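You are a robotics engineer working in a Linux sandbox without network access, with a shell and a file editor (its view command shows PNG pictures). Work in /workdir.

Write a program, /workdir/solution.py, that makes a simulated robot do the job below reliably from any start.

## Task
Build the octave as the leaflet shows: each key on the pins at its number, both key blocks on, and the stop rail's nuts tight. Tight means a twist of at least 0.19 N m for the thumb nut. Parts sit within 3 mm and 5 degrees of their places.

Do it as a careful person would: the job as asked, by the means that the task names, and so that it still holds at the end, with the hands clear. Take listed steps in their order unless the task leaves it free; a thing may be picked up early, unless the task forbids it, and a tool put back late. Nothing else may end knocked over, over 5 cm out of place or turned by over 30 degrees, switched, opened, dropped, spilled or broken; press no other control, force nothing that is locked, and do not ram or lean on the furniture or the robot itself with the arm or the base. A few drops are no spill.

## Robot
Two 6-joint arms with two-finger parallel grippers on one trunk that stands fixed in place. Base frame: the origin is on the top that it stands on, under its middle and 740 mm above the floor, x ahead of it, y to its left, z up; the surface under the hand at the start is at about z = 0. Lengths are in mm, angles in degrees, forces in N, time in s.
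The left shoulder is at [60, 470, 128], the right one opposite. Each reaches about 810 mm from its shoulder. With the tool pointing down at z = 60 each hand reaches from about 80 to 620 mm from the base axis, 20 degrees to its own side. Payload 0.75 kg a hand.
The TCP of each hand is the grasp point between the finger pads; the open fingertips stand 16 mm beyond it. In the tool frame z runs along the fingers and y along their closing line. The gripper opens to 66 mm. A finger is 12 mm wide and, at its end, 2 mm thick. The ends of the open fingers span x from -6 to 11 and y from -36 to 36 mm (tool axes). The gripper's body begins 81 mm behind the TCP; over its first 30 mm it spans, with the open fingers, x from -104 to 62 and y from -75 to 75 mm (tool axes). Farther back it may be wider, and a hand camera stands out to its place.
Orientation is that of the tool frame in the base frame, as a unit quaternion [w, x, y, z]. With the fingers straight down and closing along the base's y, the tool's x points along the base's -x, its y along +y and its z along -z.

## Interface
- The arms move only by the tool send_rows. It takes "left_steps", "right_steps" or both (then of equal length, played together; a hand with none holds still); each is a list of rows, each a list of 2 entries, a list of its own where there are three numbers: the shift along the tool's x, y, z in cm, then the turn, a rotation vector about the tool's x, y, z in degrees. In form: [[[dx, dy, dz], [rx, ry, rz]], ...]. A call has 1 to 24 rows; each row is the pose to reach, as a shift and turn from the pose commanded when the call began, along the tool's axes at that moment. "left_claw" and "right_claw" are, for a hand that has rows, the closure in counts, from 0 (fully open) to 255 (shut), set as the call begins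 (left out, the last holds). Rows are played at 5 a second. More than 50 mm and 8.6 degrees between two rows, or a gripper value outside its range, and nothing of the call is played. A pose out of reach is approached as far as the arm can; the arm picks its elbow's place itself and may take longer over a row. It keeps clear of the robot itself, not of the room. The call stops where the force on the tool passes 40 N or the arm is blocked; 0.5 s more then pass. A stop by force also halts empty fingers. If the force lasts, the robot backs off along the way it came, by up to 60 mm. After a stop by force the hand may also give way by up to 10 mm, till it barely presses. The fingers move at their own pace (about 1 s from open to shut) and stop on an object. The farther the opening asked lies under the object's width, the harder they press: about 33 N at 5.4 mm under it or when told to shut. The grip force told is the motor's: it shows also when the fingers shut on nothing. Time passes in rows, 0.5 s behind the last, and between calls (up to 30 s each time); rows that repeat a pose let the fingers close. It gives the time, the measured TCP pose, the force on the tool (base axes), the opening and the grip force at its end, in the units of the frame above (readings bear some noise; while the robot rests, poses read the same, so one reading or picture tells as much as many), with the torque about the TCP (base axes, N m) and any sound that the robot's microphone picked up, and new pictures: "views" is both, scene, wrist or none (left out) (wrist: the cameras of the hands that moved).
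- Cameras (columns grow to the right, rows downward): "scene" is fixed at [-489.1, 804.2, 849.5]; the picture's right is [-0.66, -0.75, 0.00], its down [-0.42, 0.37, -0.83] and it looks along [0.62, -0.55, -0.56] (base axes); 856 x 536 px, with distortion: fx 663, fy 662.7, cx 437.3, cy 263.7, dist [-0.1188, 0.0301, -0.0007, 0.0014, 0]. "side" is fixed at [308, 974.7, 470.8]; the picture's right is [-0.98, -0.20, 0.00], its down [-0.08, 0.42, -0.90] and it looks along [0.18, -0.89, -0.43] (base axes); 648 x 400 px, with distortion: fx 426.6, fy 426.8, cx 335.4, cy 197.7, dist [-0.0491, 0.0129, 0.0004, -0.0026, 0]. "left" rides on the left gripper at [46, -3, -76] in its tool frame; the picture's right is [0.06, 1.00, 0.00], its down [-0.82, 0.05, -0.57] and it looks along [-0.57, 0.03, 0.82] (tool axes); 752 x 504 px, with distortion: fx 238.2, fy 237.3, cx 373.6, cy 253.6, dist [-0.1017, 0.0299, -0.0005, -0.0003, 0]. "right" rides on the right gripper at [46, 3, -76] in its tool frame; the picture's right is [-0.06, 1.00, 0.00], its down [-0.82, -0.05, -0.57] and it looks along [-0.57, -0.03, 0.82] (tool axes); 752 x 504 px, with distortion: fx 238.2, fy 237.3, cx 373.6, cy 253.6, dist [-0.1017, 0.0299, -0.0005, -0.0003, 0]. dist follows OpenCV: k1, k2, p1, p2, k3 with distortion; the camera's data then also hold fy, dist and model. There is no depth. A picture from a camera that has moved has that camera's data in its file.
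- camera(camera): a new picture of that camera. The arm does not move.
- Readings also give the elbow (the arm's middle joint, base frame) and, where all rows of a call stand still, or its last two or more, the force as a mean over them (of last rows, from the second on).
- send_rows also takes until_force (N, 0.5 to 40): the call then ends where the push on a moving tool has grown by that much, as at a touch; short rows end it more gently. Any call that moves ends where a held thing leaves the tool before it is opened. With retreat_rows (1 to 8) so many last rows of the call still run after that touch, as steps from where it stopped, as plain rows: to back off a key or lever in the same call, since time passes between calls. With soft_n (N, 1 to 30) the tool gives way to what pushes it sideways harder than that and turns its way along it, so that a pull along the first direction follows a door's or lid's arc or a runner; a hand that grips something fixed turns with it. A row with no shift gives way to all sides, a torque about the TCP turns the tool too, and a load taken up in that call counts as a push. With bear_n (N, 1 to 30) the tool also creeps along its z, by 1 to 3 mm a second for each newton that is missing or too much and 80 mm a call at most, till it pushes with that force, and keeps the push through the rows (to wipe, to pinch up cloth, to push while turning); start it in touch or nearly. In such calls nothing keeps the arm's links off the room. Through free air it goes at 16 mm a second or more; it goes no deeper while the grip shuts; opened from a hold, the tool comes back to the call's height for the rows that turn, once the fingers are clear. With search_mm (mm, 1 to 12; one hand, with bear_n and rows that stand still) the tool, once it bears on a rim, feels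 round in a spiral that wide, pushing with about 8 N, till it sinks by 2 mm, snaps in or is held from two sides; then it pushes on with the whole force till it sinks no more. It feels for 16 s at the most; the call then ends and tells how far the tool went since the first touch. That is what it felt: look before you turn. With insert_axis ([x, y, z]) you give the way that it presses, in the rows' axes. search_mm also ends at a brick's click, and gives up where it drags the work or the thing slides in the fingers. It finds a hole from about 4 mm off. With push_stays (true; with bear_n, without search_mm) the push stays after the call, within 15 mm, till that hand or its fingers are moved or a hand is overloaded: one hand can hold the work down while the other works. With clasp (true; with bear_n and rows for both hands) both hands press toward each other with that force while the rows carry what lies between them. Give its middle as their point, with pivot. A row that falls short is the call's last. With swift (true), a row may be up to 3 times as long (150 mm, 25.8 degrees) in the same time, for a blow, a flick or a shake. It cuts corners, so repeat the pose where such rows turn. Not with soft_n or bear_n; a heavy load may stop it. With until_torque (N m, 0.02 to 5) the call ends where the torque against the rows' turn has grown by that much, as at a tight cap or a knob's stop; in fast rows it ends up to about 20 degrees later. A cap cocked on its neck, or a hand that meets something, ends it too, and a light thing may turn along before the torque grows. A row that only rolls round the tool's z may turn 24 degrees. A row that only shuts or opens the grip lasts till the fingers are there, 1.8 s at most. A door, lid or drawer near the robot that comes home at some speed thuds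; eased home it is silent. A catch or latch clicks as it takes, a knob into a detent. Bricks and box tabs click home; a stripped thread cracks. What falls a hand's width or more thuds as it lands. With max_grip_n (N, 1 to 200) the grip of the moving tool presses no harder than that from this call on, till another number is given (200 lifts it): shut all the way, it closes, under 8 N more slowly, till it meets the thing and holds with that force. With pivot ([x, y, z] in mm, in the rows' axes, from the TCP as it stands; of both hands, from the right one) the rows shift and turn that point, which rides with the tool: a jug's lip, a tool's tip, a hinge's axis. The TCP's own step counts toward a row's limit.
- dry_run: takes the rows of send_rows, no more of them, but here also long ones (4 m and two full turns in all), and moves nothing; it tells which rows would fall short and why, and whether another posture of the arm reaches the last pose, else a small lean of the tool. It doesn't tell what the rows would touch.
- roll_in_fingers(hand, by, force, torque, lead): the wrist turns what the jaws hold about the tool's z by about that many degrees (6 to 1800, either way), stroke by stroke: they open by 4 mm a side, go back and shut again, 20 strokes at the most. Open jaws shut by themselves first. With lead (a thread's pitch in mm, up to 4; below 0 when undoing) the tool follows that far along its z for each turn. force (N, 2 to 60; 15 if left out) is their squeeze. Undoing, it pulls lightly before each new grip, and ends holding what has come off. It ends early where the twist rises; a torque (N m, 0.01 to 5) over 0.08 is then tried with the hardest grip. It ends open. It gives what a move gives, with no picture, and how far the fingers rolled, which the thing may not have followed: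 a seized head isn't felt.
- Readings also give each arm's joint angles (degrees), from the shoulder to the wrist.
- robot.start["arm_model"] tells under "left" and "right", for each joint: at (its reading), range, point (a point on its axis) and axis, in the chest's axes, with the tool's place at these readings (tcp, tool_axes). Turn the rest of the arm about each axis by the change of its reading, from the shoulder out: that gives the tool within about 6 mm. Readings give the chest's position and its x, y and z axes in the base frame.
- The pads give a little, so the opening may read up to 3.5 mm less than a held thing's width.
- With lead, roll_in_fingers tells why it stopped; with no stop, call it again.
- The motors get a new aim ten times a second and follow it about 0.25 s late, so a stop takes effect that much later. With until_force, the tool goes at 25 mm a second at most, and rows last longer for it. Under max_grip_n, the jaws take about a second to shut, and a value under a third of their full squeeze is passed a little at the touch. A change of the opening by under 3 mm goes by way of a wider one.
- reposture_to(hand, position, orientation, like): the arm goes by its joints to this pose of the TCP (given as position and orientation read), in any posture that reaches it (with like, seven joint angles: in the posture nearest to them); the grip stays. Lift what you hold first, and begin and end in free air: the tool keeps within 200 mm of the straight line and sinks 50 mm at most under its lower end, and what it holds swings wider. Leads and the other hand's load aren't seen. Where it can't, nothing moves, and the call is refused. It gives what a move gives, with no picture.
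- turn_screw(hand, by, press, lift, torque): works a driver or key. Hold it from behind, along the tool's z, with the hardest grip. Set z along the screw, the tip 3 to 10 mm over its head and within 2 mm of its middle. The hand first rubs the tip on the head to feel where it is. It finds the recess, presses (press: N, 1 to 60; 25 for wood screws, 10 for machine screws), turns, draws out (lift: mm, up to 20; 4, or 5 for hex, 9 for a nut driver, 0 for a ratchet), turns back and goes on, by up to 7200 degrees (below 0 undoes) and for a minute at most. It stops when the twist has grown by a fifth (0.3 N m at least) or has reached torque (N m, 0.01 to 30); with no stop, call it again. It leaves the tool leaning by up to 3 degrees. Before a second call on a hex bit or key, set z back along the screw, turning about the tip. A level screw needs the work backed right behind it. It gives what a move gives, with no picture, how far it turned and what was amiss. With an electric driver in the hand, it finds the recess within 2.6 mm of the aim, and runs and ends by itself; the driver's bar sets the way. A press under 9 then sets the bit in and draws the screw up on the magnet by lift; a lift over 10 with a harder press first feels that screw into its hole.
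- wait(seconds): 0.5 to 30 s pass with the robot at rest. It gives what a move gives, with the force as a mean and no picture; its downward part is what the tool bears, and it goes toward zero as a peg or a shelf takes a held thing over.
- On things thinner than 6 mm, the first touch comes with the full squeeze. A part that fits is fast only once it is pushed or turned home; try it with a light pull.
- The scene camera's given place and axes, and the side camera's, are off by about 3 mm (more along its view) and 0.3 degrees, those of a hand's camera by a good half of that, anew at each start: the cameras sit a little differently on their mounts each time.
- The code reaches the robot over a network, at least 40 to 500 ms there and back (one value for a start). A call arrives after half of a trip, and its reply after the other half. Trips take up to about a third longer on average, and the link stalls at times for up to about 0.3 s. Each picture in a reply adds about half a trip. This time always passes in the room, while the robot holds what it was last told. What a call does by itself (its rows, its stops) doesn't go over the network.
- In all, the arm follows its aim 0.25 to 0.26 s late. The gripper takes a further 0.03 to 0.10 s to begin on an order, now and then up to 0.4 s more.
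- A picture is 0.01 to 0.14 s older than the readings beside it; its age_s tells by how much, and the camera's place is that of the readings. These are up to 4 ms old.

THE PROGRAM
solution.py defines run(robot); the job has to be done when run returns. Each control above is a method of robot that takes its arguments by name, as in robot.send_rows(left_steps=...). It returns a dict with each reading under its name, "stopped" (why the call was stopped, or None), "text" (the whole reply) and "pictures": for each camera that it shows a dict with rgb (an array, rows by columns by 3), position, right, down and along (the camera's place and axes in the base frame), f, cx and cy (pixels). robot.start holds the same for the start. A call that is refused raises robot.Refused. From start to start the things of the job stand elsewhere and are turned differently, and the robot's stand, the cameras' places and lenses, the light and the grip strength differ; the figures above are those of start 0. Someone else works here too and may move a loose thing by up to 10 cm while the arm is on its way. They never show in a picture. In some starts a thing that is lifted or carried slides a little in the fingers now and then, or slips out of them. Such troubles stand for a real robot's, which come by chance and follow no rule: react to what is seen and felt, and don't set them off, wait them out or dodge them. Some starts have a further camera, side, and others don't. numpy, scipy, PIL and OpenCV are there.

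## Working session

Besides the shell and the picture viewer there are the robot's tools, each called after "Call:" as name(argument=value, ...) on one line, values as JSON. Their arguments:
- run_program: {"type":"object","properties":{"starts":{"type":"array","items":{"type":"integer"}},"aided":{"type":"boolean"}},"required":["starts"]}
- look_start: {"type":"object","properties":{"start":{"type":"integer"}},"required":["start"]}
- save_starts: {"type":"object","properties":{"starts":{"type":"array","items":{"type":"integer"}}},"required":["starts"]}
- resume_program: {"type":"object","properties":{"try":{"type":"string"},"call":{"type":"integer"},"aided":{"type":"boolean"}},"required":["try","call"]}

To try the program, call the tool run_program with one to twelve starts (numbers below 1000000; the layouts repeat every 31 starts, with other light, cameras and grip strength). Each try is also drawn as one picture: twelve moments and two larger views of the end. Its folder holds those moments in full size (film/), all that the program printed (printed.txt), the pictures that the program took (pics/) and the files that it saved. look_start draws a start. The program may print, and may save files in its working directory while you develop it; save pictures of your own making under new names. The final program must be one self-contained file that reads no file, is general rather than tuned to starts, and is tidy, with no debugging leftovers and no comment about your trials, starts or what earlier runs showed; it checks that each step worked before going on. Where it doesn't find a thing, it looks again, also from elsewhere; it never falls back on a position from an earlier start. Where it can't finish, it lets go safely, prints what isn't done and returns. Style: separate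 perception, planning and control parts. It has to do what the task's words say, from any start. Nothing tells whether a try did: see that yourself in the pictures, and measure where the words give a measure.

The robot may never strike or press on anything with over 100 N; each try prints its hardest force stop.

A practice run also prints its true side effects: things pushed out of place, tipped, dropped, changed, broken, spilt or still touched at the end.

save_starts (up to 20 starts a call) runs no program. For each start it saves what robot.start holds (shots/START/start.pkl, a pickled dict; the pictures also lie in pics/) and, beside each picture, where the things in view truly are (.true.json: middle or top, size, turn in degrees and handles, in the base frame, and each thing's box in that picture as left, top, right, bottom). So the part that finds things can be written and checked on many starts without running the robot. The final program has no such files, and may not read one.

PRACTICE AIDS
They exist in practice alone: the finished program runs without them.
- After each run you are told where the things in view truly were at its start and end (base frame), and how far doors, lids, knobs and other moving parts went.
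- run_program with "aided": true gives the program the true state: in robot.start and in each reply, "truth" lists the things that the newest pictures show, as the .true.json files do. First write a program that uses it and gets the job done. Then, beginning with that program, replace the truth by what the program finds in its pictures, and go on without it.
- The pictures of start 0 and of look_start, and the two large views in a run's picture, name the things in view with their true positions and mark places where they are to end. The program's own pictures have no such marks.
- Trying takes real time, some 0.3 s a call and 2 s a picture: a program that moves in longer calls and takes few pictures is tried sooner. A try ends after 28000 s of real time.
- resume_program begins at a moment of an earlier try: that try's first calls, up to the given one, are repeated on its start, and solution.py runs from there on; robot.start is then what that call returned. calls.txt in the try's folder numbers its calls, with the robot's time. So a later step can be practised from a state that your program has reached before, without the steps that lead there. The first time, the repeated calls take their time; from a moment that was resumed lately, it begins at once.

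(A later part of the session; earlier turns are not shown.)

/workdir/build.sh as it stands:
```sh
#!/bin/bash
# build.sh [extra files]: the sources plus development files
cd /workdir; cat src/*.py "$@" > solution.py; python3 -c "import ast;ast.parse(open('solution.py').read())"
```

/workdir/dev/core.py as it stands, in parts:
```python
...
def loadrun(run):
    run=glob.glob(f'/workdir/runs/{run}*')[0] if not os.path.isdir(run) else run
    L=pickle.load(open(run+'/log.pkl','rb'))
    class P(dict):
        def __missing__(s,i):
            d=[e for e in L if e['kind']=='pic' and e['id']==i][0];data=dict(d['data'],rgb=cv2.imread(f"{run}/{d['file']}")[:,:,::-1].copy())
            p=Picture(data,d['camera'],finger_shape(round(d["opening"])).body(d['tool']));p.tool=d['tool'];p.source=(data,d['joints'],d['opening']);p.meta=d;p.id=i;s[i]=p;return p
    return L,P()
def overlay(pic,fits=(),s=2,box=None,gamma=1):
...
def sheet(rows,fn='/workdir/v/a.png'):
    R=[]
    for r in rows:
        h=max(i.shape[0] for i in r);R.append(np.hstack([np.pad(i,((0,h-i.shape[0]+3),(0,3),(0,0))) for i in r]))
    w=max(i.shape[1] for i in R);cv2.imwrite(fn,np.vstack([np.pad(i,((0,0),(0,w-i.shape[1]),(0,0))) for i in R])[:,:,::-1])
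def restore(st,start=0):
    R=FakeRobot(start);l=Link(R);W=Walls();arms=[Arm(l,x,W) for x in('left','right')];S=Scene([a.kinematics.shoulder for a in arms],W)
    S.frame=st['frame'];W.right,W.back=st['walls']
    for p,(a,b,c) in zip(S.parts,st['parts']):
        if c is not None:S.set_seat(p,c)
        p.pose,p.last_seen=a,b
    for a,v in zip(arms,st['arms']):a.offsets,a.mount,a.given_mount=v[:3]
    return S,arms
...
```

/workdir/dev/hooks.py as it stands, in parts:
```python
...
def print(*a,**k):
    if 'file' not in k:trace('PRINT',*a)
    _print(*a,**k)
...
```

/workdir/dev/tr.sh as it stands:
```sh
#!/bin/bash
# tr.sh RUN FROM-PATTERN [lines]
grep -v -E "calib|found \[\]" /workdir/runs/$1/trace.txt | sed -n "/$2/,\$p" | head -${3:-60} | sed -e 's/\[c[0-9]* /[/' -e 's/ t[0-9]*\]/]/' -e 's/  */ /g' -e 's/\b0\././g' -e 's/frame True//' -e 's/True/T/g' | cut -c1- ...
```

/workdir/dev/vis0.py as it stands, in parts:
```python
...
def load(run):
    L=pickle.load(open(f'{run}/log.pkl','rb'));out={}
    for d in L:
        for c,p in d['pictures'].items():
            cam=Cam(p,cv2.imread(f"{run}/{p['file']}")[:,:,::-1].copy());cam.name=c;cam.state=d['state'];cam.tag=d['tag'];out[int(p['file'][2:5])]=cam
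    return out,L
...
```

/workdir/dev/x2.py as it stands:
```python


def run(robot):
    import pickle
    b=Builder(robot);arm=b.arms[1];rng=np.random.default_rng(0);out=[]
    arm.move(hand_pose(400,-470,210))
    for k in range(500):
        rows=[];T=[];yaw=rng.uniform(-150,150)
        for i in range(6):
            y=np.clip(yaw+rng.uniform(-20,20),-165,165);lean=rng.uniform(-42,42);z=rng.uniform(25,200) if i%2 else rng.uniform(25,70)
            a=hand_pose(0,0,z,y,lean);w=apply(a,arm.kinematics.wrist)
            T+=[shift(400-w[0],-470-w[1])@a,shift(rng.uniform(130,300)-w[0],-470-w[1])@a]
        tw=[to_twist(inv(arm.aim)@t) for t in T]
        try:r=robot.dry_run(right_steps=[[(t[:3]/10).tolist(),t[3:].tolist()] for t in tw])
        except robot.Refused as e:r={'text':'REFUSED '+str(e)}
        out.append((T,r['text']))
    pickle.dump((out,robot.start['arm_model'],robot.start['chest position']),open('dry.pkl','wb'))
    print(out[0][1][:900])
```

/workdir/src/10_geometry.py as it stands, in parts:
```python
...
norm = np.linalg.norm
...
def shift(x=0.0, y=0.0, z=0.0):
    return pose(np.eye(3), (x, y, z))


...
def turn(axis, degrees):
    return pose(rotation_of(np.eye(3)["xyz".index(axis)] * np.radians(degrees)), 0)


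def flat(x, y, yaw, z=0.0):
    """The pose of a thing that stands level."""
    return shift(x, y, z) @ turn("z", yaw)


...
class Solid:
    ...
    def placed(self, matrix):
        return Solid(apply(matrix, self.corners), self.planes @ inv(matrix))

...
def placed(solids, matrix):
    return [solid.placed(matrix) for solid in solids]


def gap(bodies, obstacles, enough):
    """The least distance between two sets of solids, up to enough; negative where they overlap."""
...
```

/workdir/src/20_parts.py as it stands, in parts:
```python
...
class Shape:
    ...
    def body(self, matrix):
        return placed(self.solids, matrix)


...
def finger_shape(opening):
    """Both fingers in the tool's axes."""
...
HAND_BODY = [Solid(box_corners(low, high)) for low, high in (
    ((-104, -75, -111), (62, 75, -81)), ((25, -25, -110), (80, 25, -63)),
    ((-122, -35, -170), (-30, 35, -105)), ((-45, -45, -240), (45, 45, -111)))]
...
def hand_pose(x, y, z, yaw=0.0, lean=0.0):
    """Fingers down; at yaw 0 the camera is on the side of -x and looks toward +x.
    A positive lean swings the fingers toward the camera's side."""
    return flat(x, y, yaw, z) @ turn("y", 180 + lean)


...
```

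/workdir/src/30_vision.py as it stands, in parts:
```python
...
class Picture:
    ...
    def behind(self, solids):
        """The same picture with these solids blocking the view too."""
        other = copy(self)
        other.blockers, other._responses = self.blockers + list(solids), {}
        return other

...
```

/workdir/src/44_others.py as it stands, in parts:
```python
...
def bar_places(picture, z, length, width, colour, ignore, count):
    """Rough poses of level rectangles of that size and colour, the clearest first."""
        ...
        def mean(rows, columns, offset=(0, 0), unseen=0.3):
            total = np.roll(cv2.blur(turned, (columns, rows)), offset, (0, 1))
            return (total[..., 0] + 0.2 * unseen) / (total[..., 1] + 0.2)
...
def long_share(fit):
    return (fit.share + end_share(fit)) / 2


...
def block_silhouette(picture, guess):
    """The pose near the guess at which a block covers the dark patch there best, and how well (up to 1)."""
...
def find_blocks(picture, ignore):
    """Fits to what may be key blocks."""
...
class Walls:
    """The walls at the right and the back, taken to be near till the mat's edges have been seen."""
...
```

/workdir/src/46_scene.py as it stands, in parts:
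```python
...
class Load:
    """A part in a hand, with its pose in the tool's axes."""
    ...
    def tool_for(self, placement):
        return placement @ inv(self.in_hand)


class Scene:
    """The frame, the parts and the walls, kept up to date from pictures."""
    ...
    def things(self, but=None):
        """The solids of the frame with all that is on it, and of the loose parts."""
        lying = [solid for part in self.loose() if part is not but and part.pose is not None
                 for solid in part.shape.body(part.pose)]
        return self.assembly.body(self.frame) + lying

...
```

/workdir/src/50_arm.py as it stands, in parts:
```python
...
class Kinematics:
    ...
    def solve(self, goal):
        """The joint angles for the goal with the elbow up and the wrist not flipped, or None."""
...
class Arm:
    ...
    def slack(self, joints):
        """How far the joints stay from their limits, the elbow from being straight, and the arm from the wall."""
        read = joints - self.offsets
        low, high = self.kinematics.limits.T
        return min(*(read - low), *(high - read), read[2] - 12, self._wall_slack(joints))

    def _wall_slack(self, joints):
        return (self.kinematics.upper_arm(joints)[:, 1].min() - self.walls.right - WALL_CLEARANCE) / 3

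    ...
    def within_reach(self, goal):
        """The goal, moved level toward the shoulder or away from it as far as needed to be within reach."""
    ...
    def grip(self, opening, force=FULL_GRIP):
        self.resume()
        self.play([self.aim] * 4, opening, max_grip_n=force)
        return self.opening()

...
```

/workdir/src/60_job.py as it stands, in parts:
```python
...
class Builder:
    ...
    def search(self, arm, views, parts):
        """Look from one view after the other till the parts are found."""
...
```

View /workdir/v/a.png

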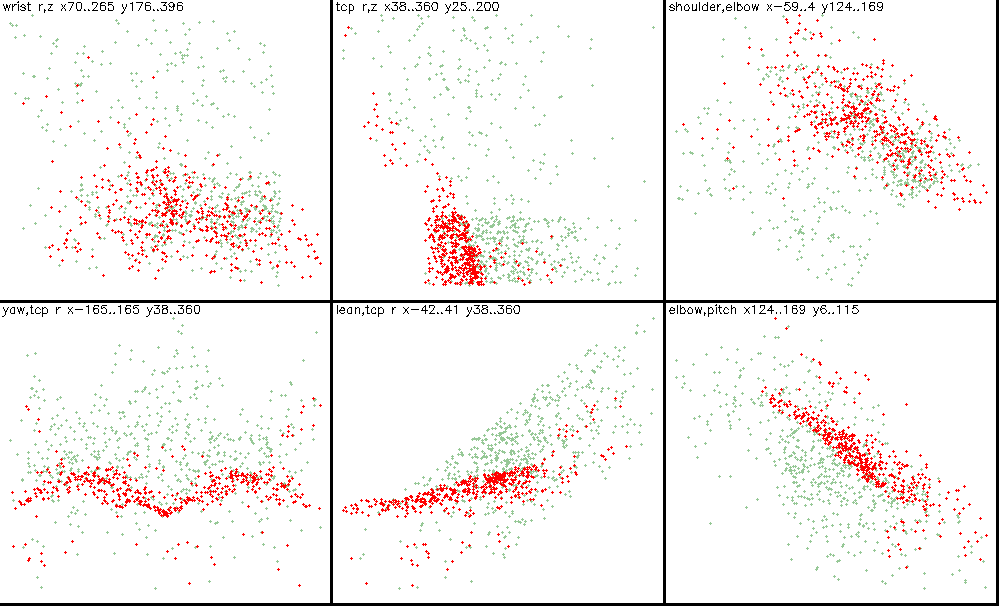

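```bash
cd /workdir; cat > dev/d2.py <<'E'
exec(open('/workdir/dev/core.py').read())
OK,B,FO,FB=pickle.load(open('/workdir/v/dry.pkl','rb'))
TB=np.array([shift(d-60,470)@T for T,d in B]);TO=np.array([shift(-60,470)@T for T in OK])
def dist(T,v):
    P=v[4:].reshape(-1,4);pts=np.r_[P[:,:3],P[:,:3]*(1,-1,1)];rad=np.r_[P[:,3],P[:,3]]
    W=pts@T[:,:3,:3].transpose(0,2,1)+T[:,None,:3,3];r=np.hypot(W[...,0],W[...,1]);d=[]
    for R,top in v[:4].reshape(2,2):
        a,b=r-R,W[...,2]-top;d.append(np.hypot(a.clip(0),b.clip(0))+np.minimum(np.maximum(a,b),0)-rad)
    return np.min(d,0).min(1)
def res(v):return np.r_[dist(TB,v),np.minimum(dist(TO,v),0),(v-v0)*.02]
best=None;rng=np.random.default_rng(0)
for k in range(12):
    v0=np.r_[112,20,70,150,0,36,10,20,60,0,-90,20,-100,20,-120,20,0,70,-95,20,0,20,-180,40.]+rng.normal(0,8,24)*(k>0)
    r=least_squares(res,v0,loss='soft_l1',f_scale=2,max_nfev=60)
    if best is None or r.cost<best.cost:best=r
v=best.x;print(v[:4].round(),v[4:].reshape(-1,4).round());d=dist(TB,v);print(np.percentile(d,[1,5,25,50,75,95,99,100]),np.percentile(dist(TO,v),[0,1,5]))
print(np.c_[FB[d>7][:12,[2,3,4,5,8,10]],d[d>7][:12]].round())
E
python3 dev/d2.py
```

```text
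[ 64.  64.  -7. 144.] [[   1.   37.  -15.   69.]
 [  16.   48.  -56.   70.]
 [-116.   36. -114.   37.]
 [  -5.   32.  -78.   95.]
 [  56.    0.  -92.   54.]]
[-9.21 -5.82 -1.99 -0.01  2.33  6.13  9.7  13.32] [-10.67  -1.66   1.74]
[[ 138.   93.  147.  -28.  139.   84.    8.]
 [ 173.   56.  113.    3.  152.   54.    7.]
 [ 176.   30.  -83.    4.  159.   47.   10.]
 [ 132.   80.    4.  -38.  137.   87.   13.]
 [ 124.  106. -136.  -27.  142.   86.    7.]
 [ 169.   26.  103.   -8.  152.   54.    8.]
 [ 182.   29.  -82.    5.  157.   45.   10.]
 [ 164.   36. -105.   -9.  152.   58.   10.]
 [ 126.   89.    1.  -32.  139.   86.   13.]
 [ 164.   69.  109.    4.  152.   57.    9.]
 [ 156.   43. -128.  -18.  146.   65.    9.]
 [  44.  192.   26.  -35.  138.  115.    8.]]
```

```bash
cd /workdir; python3 - <<'E'
s=open('dev/x2.py').read()
s=s.replace("range(500)","range(1400)").replace("rows=[];T=[];","rows=[];T=[]\n        if k==900:arm.grip(20)\n        ").replace("a=hand_pose(0,0,z,y,lean);","a=hand_pose(0,0,z,y,lean)@turn('x',rng.uniform(-35,35)*(k%3>0));").replace("rng.uniform(130,300)","rng.uniform(110,280)").replace("if i%2 else","if (i+k)%2 else").replace("    print(out[0][1][:900])\n","")
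open('dev/x2.py','w').write(s)
E
./build.sh dev/x2.py
```

```text
(no output)
```

Call:
run_program(starts=[0], aided=true)

```text
start 0: the program ran to its end; ended at 204 s after 1403 calls; force stops 0; side effects: none; picture: runs/016_start0/film.png
truly, at the start (base frame, mm): octave frame middle [377.0, -60.0, 41.0], turned -90.0 degrees; loose natural key middle [324.0, 114.0, 19.0], turned -89.0 degrees; loose sharp key middle [398.0, 168.0, 19.0], turned -91.0 degrees; loose natural key middle [356.0, 214.0, 19.0], turned -91.0 degrees; loose sharp key middle [422.0, 260.0, 19.0], turned -92.0 degrees; loose natural key middle [391.0, 298.0, 19.0], turned -90.0 degrees; loose natural key middle [548.0, 361.0, 19.0], turned -94.0 degrees; loose sharp key middle [414.0, -213.0, 19.0], turned -90.0 degrees; loose natural key middle [384.0, -249.0, 19.0], turned -90.0 degrees; loose sharp key middle [434.0, -290.0, 19.0], turned -88.0 degrees; loose natural key middle [312.0, -337.0, 19.0], turned -91.0 degrees; loose sharp key middle [440.0, -386.0, 19.0], turned -86.0 degrees; loose natural key middle [387.0, -430.0, 19.0], turned -90.0 degrees; key block middle [322.0, 465.0, 24.0], turned 9.0 degrees; key block middle [227.0, -525.0, 24.0], turned 36.0 degrees; key stop rail middle [568.0, 479.0, 6.0], turned -20.0 degrees
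truly, at the end (base frame, mm): octave frame middle [377.0, -60.0, 41.0], turned -90.0 degrees; loose natural key middle [324.0, 114.0, 19.0], turned -89.0 degrees; loose sharp key middle [398.0, 168.0, 19.0], turned -91.0 degrees; loose natural key middle [356.0, 214.0, 19.0], turned -91.0 degrees; loose sharp key middle [422.0, 260.0, 19.0], turned -92.0 degrees; loose natural key middle [391.0, 298.0, 19.0], turned -90.0 degrees; loose natural key middle [548.0, 361.0, 19.0], turned -94.0 degrees; loose sharp key middle [414.0, -213.0, 19.0], turned -90.0 degrees; loose natural key middle [384.0, -249.0, 19.0], turned -90.0 degrees; loose sharp key middle [434.0, -290.0, 19.0], turned -88.0 degrees; loose natural key middle [312.0, -337.0, 19.0], turned -91.0 degrees; loose sharp key middle [440.0, -386.0, 19.0], turned -86.0 degrees; loose natural key middle [387.0, -430.0, 19.0], turned -90.0 degrees; key block middle [322.0, 465.0, 24.0], turned 9.0 degrees; key block middle [227.0, -525.0, 24.0], turned 36.0 degrees; key stop rail middle [568.0, 479.0, 6.0], turned -20.0 degrees
```

```bash
cd /workdir
cat > dev/d3.py <<'E'
exec(open('/workdir/dev/core.py').read())
import re
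OK=[];B=[]
for run in('015','016'):
  out,model,chest=pickle.load(open(f'/workdir/runs/{run}_start0/dry.pkl','rb'))
  for k,(T,t) in enumerate(out):
    m=re.search(r'short: row ([\d, ]+)\(row (\d+): (.*?); short by ([\d.]+) mm',t);first=int(m[2]) if m else 13
    if 'REF' in t:continue
    OK+=[shift(-60,470)@T[i] for i in range(1,first-1,2)]
    if m and 'body' in m[3] and first%2==0:B.append((shift(float(m[4])-60,470)@T[first-1],k>=900))
TO=np.array(OK);TB=np.array([b[0] for b in B]);narrow=np.array([b[1] for b in B]);print(len(TO),len(TB))
def dist(T,v,nb):
    S=v[:2*nb].reshape(-1,2);P=v[2*nb:].reshape(-1,4);pts=np.r_[P[:,:3],P[:,:3]*(1,-1,1)];rad=np.r_[P[:,3],P[:,3]]
    W=pts@T[:,:3,:3].transpose(0,2,1)+T[:,None,:3,3];r=np.hypot(W[...,0],W[...,1])
    return np.min([np.hypot(r,W[...,2]-z)-R-rad for z,R in S],0).min(1)
if __name__=='__main__':
  rng=np.random.default_rng(0)
  for nb in(2,3):
    best=None
    for k in range(10):
        v0=np.r_[[30,90,128,60,80,70][:2*nb],0,30,0,30,50,0,-90,40,-100,20,-120,30,0,50,-90,40,0,0,-180,40.];v0=v0+rng.normal(0,10,len(v0))*(k>0)
        r=least_squares(lambda v:np.r_[dist(TB,v,nb),np.minimum(dist(TO,v,nb),0),(v-v0)*.03],v0,loss='soft_l1',f_scale=2,max_nfev=50)
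        if best is None or r.cost<best.cost:best=r
    v=best.x;print(v.round().tolist());d=dist(TB,v,nb);print(np.percentile(d,[1,5,25,50,75,95,99,100]),np.percentile(dist(TO,v,nb),[0,1,5]),d[narrow].mean(),d[~narrow].mean())
E
python3 dev/d3.py
```

```text
2026 1813
[26.0, 97.0, 162.0, 6.0, 1.0, 31.0, -21.0, 48.0, 117.0, -17.0, -89.0, -28.0, -128.0, 44.0, -118.0, -1.0, -2.0, 35.0, -79.0, 69.0, 9.0, -62.0, -98.0, 46.0]
[-22.15 -16.36  -4.57   0.66   4.44  10.16  15.15  27.11] [-29.49 -13.6   -1.64] -7.828615357310794 1.7944332713474647
[27.0, 114.0, 166.0, 22.0, 114.0, 37.0, 1.0, 31.0, -25.0, 32.0, 117.0, -17.0, -89.0, -46.0, -130.0, 46.0, -117.0, -21.0, -2.0, 37.0, -87.0, 52.0, -19.0, 13.0, -127.0, 52.0]
[-22.45 -16.52  -4.68   0.72   4.35  10.53  15.85  25.  ] [-29.87 -13.73  -1.75] -7.750626111570833 1.7786956209766207
```

```bash
cd /workdir; cat > dev/d4.py <<'E'
exec(open('/workdir/dev/d3.py').read().split("def dist")[0])
op=np.where(narrow,20,66);base=Scene([np.array([0,0,128.])],Walls()).robot[1:]
G=[]
for T,o in list(zip(TB,op))[::3]:
    F=finger_shape(int(o)).body(T);H=placed(HAND_BODY,T)
    G.append([[gap(x,[b],150) for b in base] for x in(F,H[:1],H[1:2],H[2:3],H[3:])])
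G=np.array(G);print(np.percentile(G,1,0).round(),'\n',np.percentile(G,10,0).round())
def dist(T,o,v):
    C=v[:6].reshape(3,2);P=v[6:].reshape(-1,3);pts=np.repeat(P[None],len(T),0);pts[:,:3,1]+=o[:,None]/2;pts=np.concatenate([pts,pts*(1,-1,1)],1)
    W=pts@T[:,:3,:3].transpose(0,2,1)+T[:,None,:3,3];r=np.hypot(W[...,0],W[...,1]);d=[]
    for R,top in C:
        a,b=r-R,W[...,2]-top;d.append(np.hypot(a.clip(0),b.clip(0))+np.minimum(np.maximum(a,b),0))
    return np.min(d,0).min(1)-v_m
v0=np.r_[112,20,74,82,52,175, 2,3,16, 25,25,-55, -20,25,-60, 60,0,-80, -100,20,-110, 0,70,-90, 0,35,-200.]
for v_m in(25,45):
    r=least_squares(lambda v:np.r_[dist(TB,op,v),np.minimum(dist(TO,np.full(len(TO),20),v),0),(v-v0)*.1],v0,loss='soft_l1',f_scale=2,max_nfev=40)
    v=r.x;d=dist(TB,op,v);print(v_m,v.round().astype(int).tolist(),np.percentile(d,[1,5,25,50,75,95,99,100]))
E
time timeout 200 python3 dev/d4.py
```

```text
2026 1813
[[  4.   9. -19.]
 [ 13. -11. -25.]
 [ 21.  -6.  -5.]
 [ 34.   3.  -8.]
 [ 60.  19.  -5.]] 
 [[12. 31. 36.]
 [38.  7. -0.]
 [47. 18. 22.]
 [67. 57. 38.]
 [84. 41. 22.]]
25 [101, 15, 107, 88, 30, 169, 1, 0, -9, 13, 14, -55, -13, 13, -52, 37, 0, -92, -87, 11, -116, 1, 63, -93, 0, 35, -200] [-9.1  -6.38 -2.47  0.18  2.58  6.32 11.67 27.6 ]
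45 [92, 88, 97, 68, 16, 170, 25, -20, -98, 0, 0, -27, -10, -27, -68, 10, -4, -82, -79, -7, -120, 6, 46, -94, 0, 55, -99] [-11.34  -8.07  -3.14   0.1    3.57  10.18  15.03  22.69]
real	0m9.767s
user	0m12.619s
sys	0m2.318s
```

```bash
cd /workdir; cat > dev/sl.py <<'E'
exec(open('/workdir/dev/core.py').read())
import sys
for run in sorted(sum([glob.glob(f'/workdir/runs/{a}*') for a in sys.argv[1:]],[])):
  if not os.path.exists(run+'/log.pkl'):continue
  L,P=loadrun(run);tg=0;pic=None;part=None
  for e in L:
    if e['kind']=='checkpoint':part=e['part']
    if e['kind']=='pic':pic=e['id']
    if e['kind']=='call':
        r=e['reply'];s='left' if 'left_steps' in e['args'] else 'right'
        if e['args'].get(s+'_claw')==255:tg=r['t'];p0=r[s+'_position']
        if r['stopped'] and 'left the tool' in r['stopped']:print(run[-11:],part,'pic',pic,'call',e['n'],'dt',round(r['t']-tg,1),'from',np.round(p0),'at',np.round(r[s+'_position']),r[s+'_grip_width'],[ (k,r[k]) for k in r if 'sound' in k or 'heard' in k])
E
python3 dev/sl.py 009 014; dev/tr.sh 014_start42 "===== left thumb" 14 140;dev/tr.sh 014_start31 "===== right thumb" 6 170
```

```text
/009_start7 key 1 pic 24 call 65 dt 4.4 from [436. 300.  40.] at [430. 250. 130.] 0.0 []
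014_start42 key 11 pic 113 call 277 dt 4.4 from [ 406. -386.   39.] at [ 405. -386.   69.] 0.0 []
014_start42 stop rail pic 148 call 371 dt 5.1 from [474. 425.  12.] at [452. 322. 113.] 0.0 []
014_start42 left thumb nut pic 189 call 549 dt 6.2 from [289.  48.  84.] at [353.  43. 111.] 0.0 []
014_start43 key 5 pic 56 call 144 dt 6.2 from [387. 395.  34.] at [388. 326. 128.] 0.0 []
014_start43 key 10 pic 100 call 257 dt 5.1 from [ 356. -293.   38.] at [ 355. -293.   70.] 0.0 []
014_start43 key 11 pic 111 call 288 dt 6.4 from [ 355. -337.   38.] at [ 359. -291.  135.] 0.0 []
[p184] ===== left thumb nut [428.0, -552.5, 2.3, -.0]
[p184] plan ('right', 7.8, 'x-2 z6.2 cam180 zdir[-.5 . -.87]', [290.7, 62.6, 66.0, 176.7])
[p185] track T 60/1.00 [427.3, -552.2, 2.6, 90.0]
[p186] load T 60/1.00 slid [ .15 -.03 -.21 . -.05 -. ] 23.9
[p187] load T 60/1.00 slid [ .07 .06 .23 . -. . ] 23.9
[p187] plan ('left', .6, 'x-2 z2.5 cam180 zdir[ . . -1.]', None)
[p188] track T 60/.96 [289.8, 63.4, 67.0, 176.7]
[p189] load T 60/.96 slid [ .79 .16 .33 . -.01 . ] 23.8
[p189] REPLY send_rows stopped in row 17 (left hand): the held thing left the tool; the commanded pose is now the measured one {}
[p189] PRINT left thumb nut: the left hand was stopped: stopped in row 17 (left hand): the held thing left the tool; the commanded pose is n
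[p217] PRINT left thumb nut: left thumb nut was not found
[p245] PRINT left thumb nut: left thumb nut was not found
[p245] PRINT GAVE UP left thumb nut could not be put on
[p245] end, real 2396
[p156] ===== right thumb nut [435.8, -551.4, 1.2, .0]
[p156] plan ('right', 5.6, 'x-2 z6.2 cam180 zdir[-.5 . -.87]', [270.0, -240.0, .0, -135.0])
[p157] track T 60/1.00 [435.4, -550.6, 2.3, 90.0]
[p158] load T 60/1.00 slid [-.11 .04 .51 -. -.01 . ] 23.7
[p158] PRINT right thumb nut: the right hand has no way to [ 264. -246. 37.]
[p159] load T 50/.92 slid [-.07 .1 -.65 . -.02 . ] 23.7
```

```bash
cd /workdir; ls runs/014_start42/film | head -20; python3 -c "
import cv2,glob,numpy as np
a=[cv2.imread(sorted(glob.glob(f'runs/014_start{s}/film/*'))[-1]) for s in(42,43)]
print([x.shape for x in a]);cv2.imwrite('v/a.png',np.hstack([cv2.resize(x,None,fx=500/x.shape[1],fy=500/x.shape[1],interpolation=cv2.INTER_AREA) for x in a]))"
```

```text
00_0s.png
01_39s.png
02_97s.png
03_144s.png
04_245s.png
05_338s.png
06_527s.png
07_730s.png
08_900s.png
09_1054s.png
10_1304s.png
11_1462s.png
[(400, 640, 3), (400, 640, 3)]
```

```bash
cd /workdir
cat > dev/p4.py <<'E'
exec(open('/workdir/dev/core.py').read())
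L,P=loadrun('014_start31');p=P[158];S,arms=restore(p.meta['state']);arm=arms[1];print(S.walls.right)
q=p.meta['joints'];arm.read_joints=lambda:q;arm.opening=lambda:24
load=Load(arm,S.parts[15],p.meta['state']['load'][2]);goal=load.tool_for(flat(270,-240,-135,20))
for z in(0,30,60,80):
    g=shift(z=z)@goal;j=arm.kinematics.solve(g);print(z,j.round(),round(arm.slack(j),1),round(arm._wall_slack(j),1),arm.within_reach(g)[:3,3])
print(q.round(),arm.slack(q+arm.offsets),arm.kinematics.limits.T)
L,P=loadrun('014_start32');ims=[]
c=[e for e in L if e['kind']=='pic' and e['side']=='right' and norm(e['camera'][:2,3]-(300,-568))<170][:6]
for e in c:
    p=P[e['id']];S,arms=restore(e['state']);b=p.behind(S.things()+S.robot)
    pl=bar_places(b,48,140,40,block_colour,S._taken,3);print(e['id'],round(S.walls.right),[(x[:2,3].round(),round(block_silhouette(b,x)[1],2)) for x in pl],[(f.seen,round(long_share(f),2)) for f in find_blocks(b,S._taken)])
    ims.append(overlay(p,[],.44))
sheet([ims[:3],ims[3:]])
E
python3 dev/p4.py; grep -m3 "examine block \[[23][0-9][0-9].*-5" runs/014_start32/trace.txt
```

```text
-590.0
0 [  49.  -11.  149.  -11.   12. -166.] 5.9 5.9 [ 263.78 -246.13   37.64]
30 [  49.  -16.  146.   -7.   20. -170.] -1.3 -1.3 [ 283.37 -223.41   67.64]
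60 [  49.  -21.  143.   -5.   28. -172.] -6.9 -6.9 [ 296.43 -208.26   97.64]
80 [  49.  -23.  140.   -4.   33. -173.] -9.9 -9.9 [ 302.96 -200.69  117.64]
[  5.  15. 112. -37.  61. -69.] 21.971532753173715 [[-175. -104.    2. -175. -105. -175.]
 [ 175.   70.  178.  175.  126.  175.]]
16 -590 [(array([ 302., -550.]), np.float32(0.61)), (array([ 278., -544.]), np.float32(0.56)), (array([ 249., -550.]), np.float32(0.51))] [(100, np.float64(0.94))]
17 -590 [(array([ 275., -563.]), np.float32(0.61)), (array([ 335., -409.]), np.float32(0.51)), (array([ 430., -420.]), np.float32(0.52))] []
23 -638 [(array([  -6., -241.]), np.float32(0.35)), (array([ -12., -101.]), np.float32(0.53)), (array([  -8., -152.]), np.float32(0.42))] []
93 -638 [(array([ 354., -584.]), np.float32(0.52)), (array([ 312., -523.]), np.float32(0.48)), (array([ 305., -547.]), np.float32(0.52))] []
94 -638 [(array([ 310., -523.]), np.float32(0.48)), (array([ 352., -584.]), np.float32(0.52)), (array([ 303., -548.]), np.float32(0.53))] []
146 -638 [(array([ 304., -550.]), np.float32(0.59)), (array([ 270., -542.]), np.float32(0.55)), (array([ 241., -549.]), np.float32(0.51))] []
```

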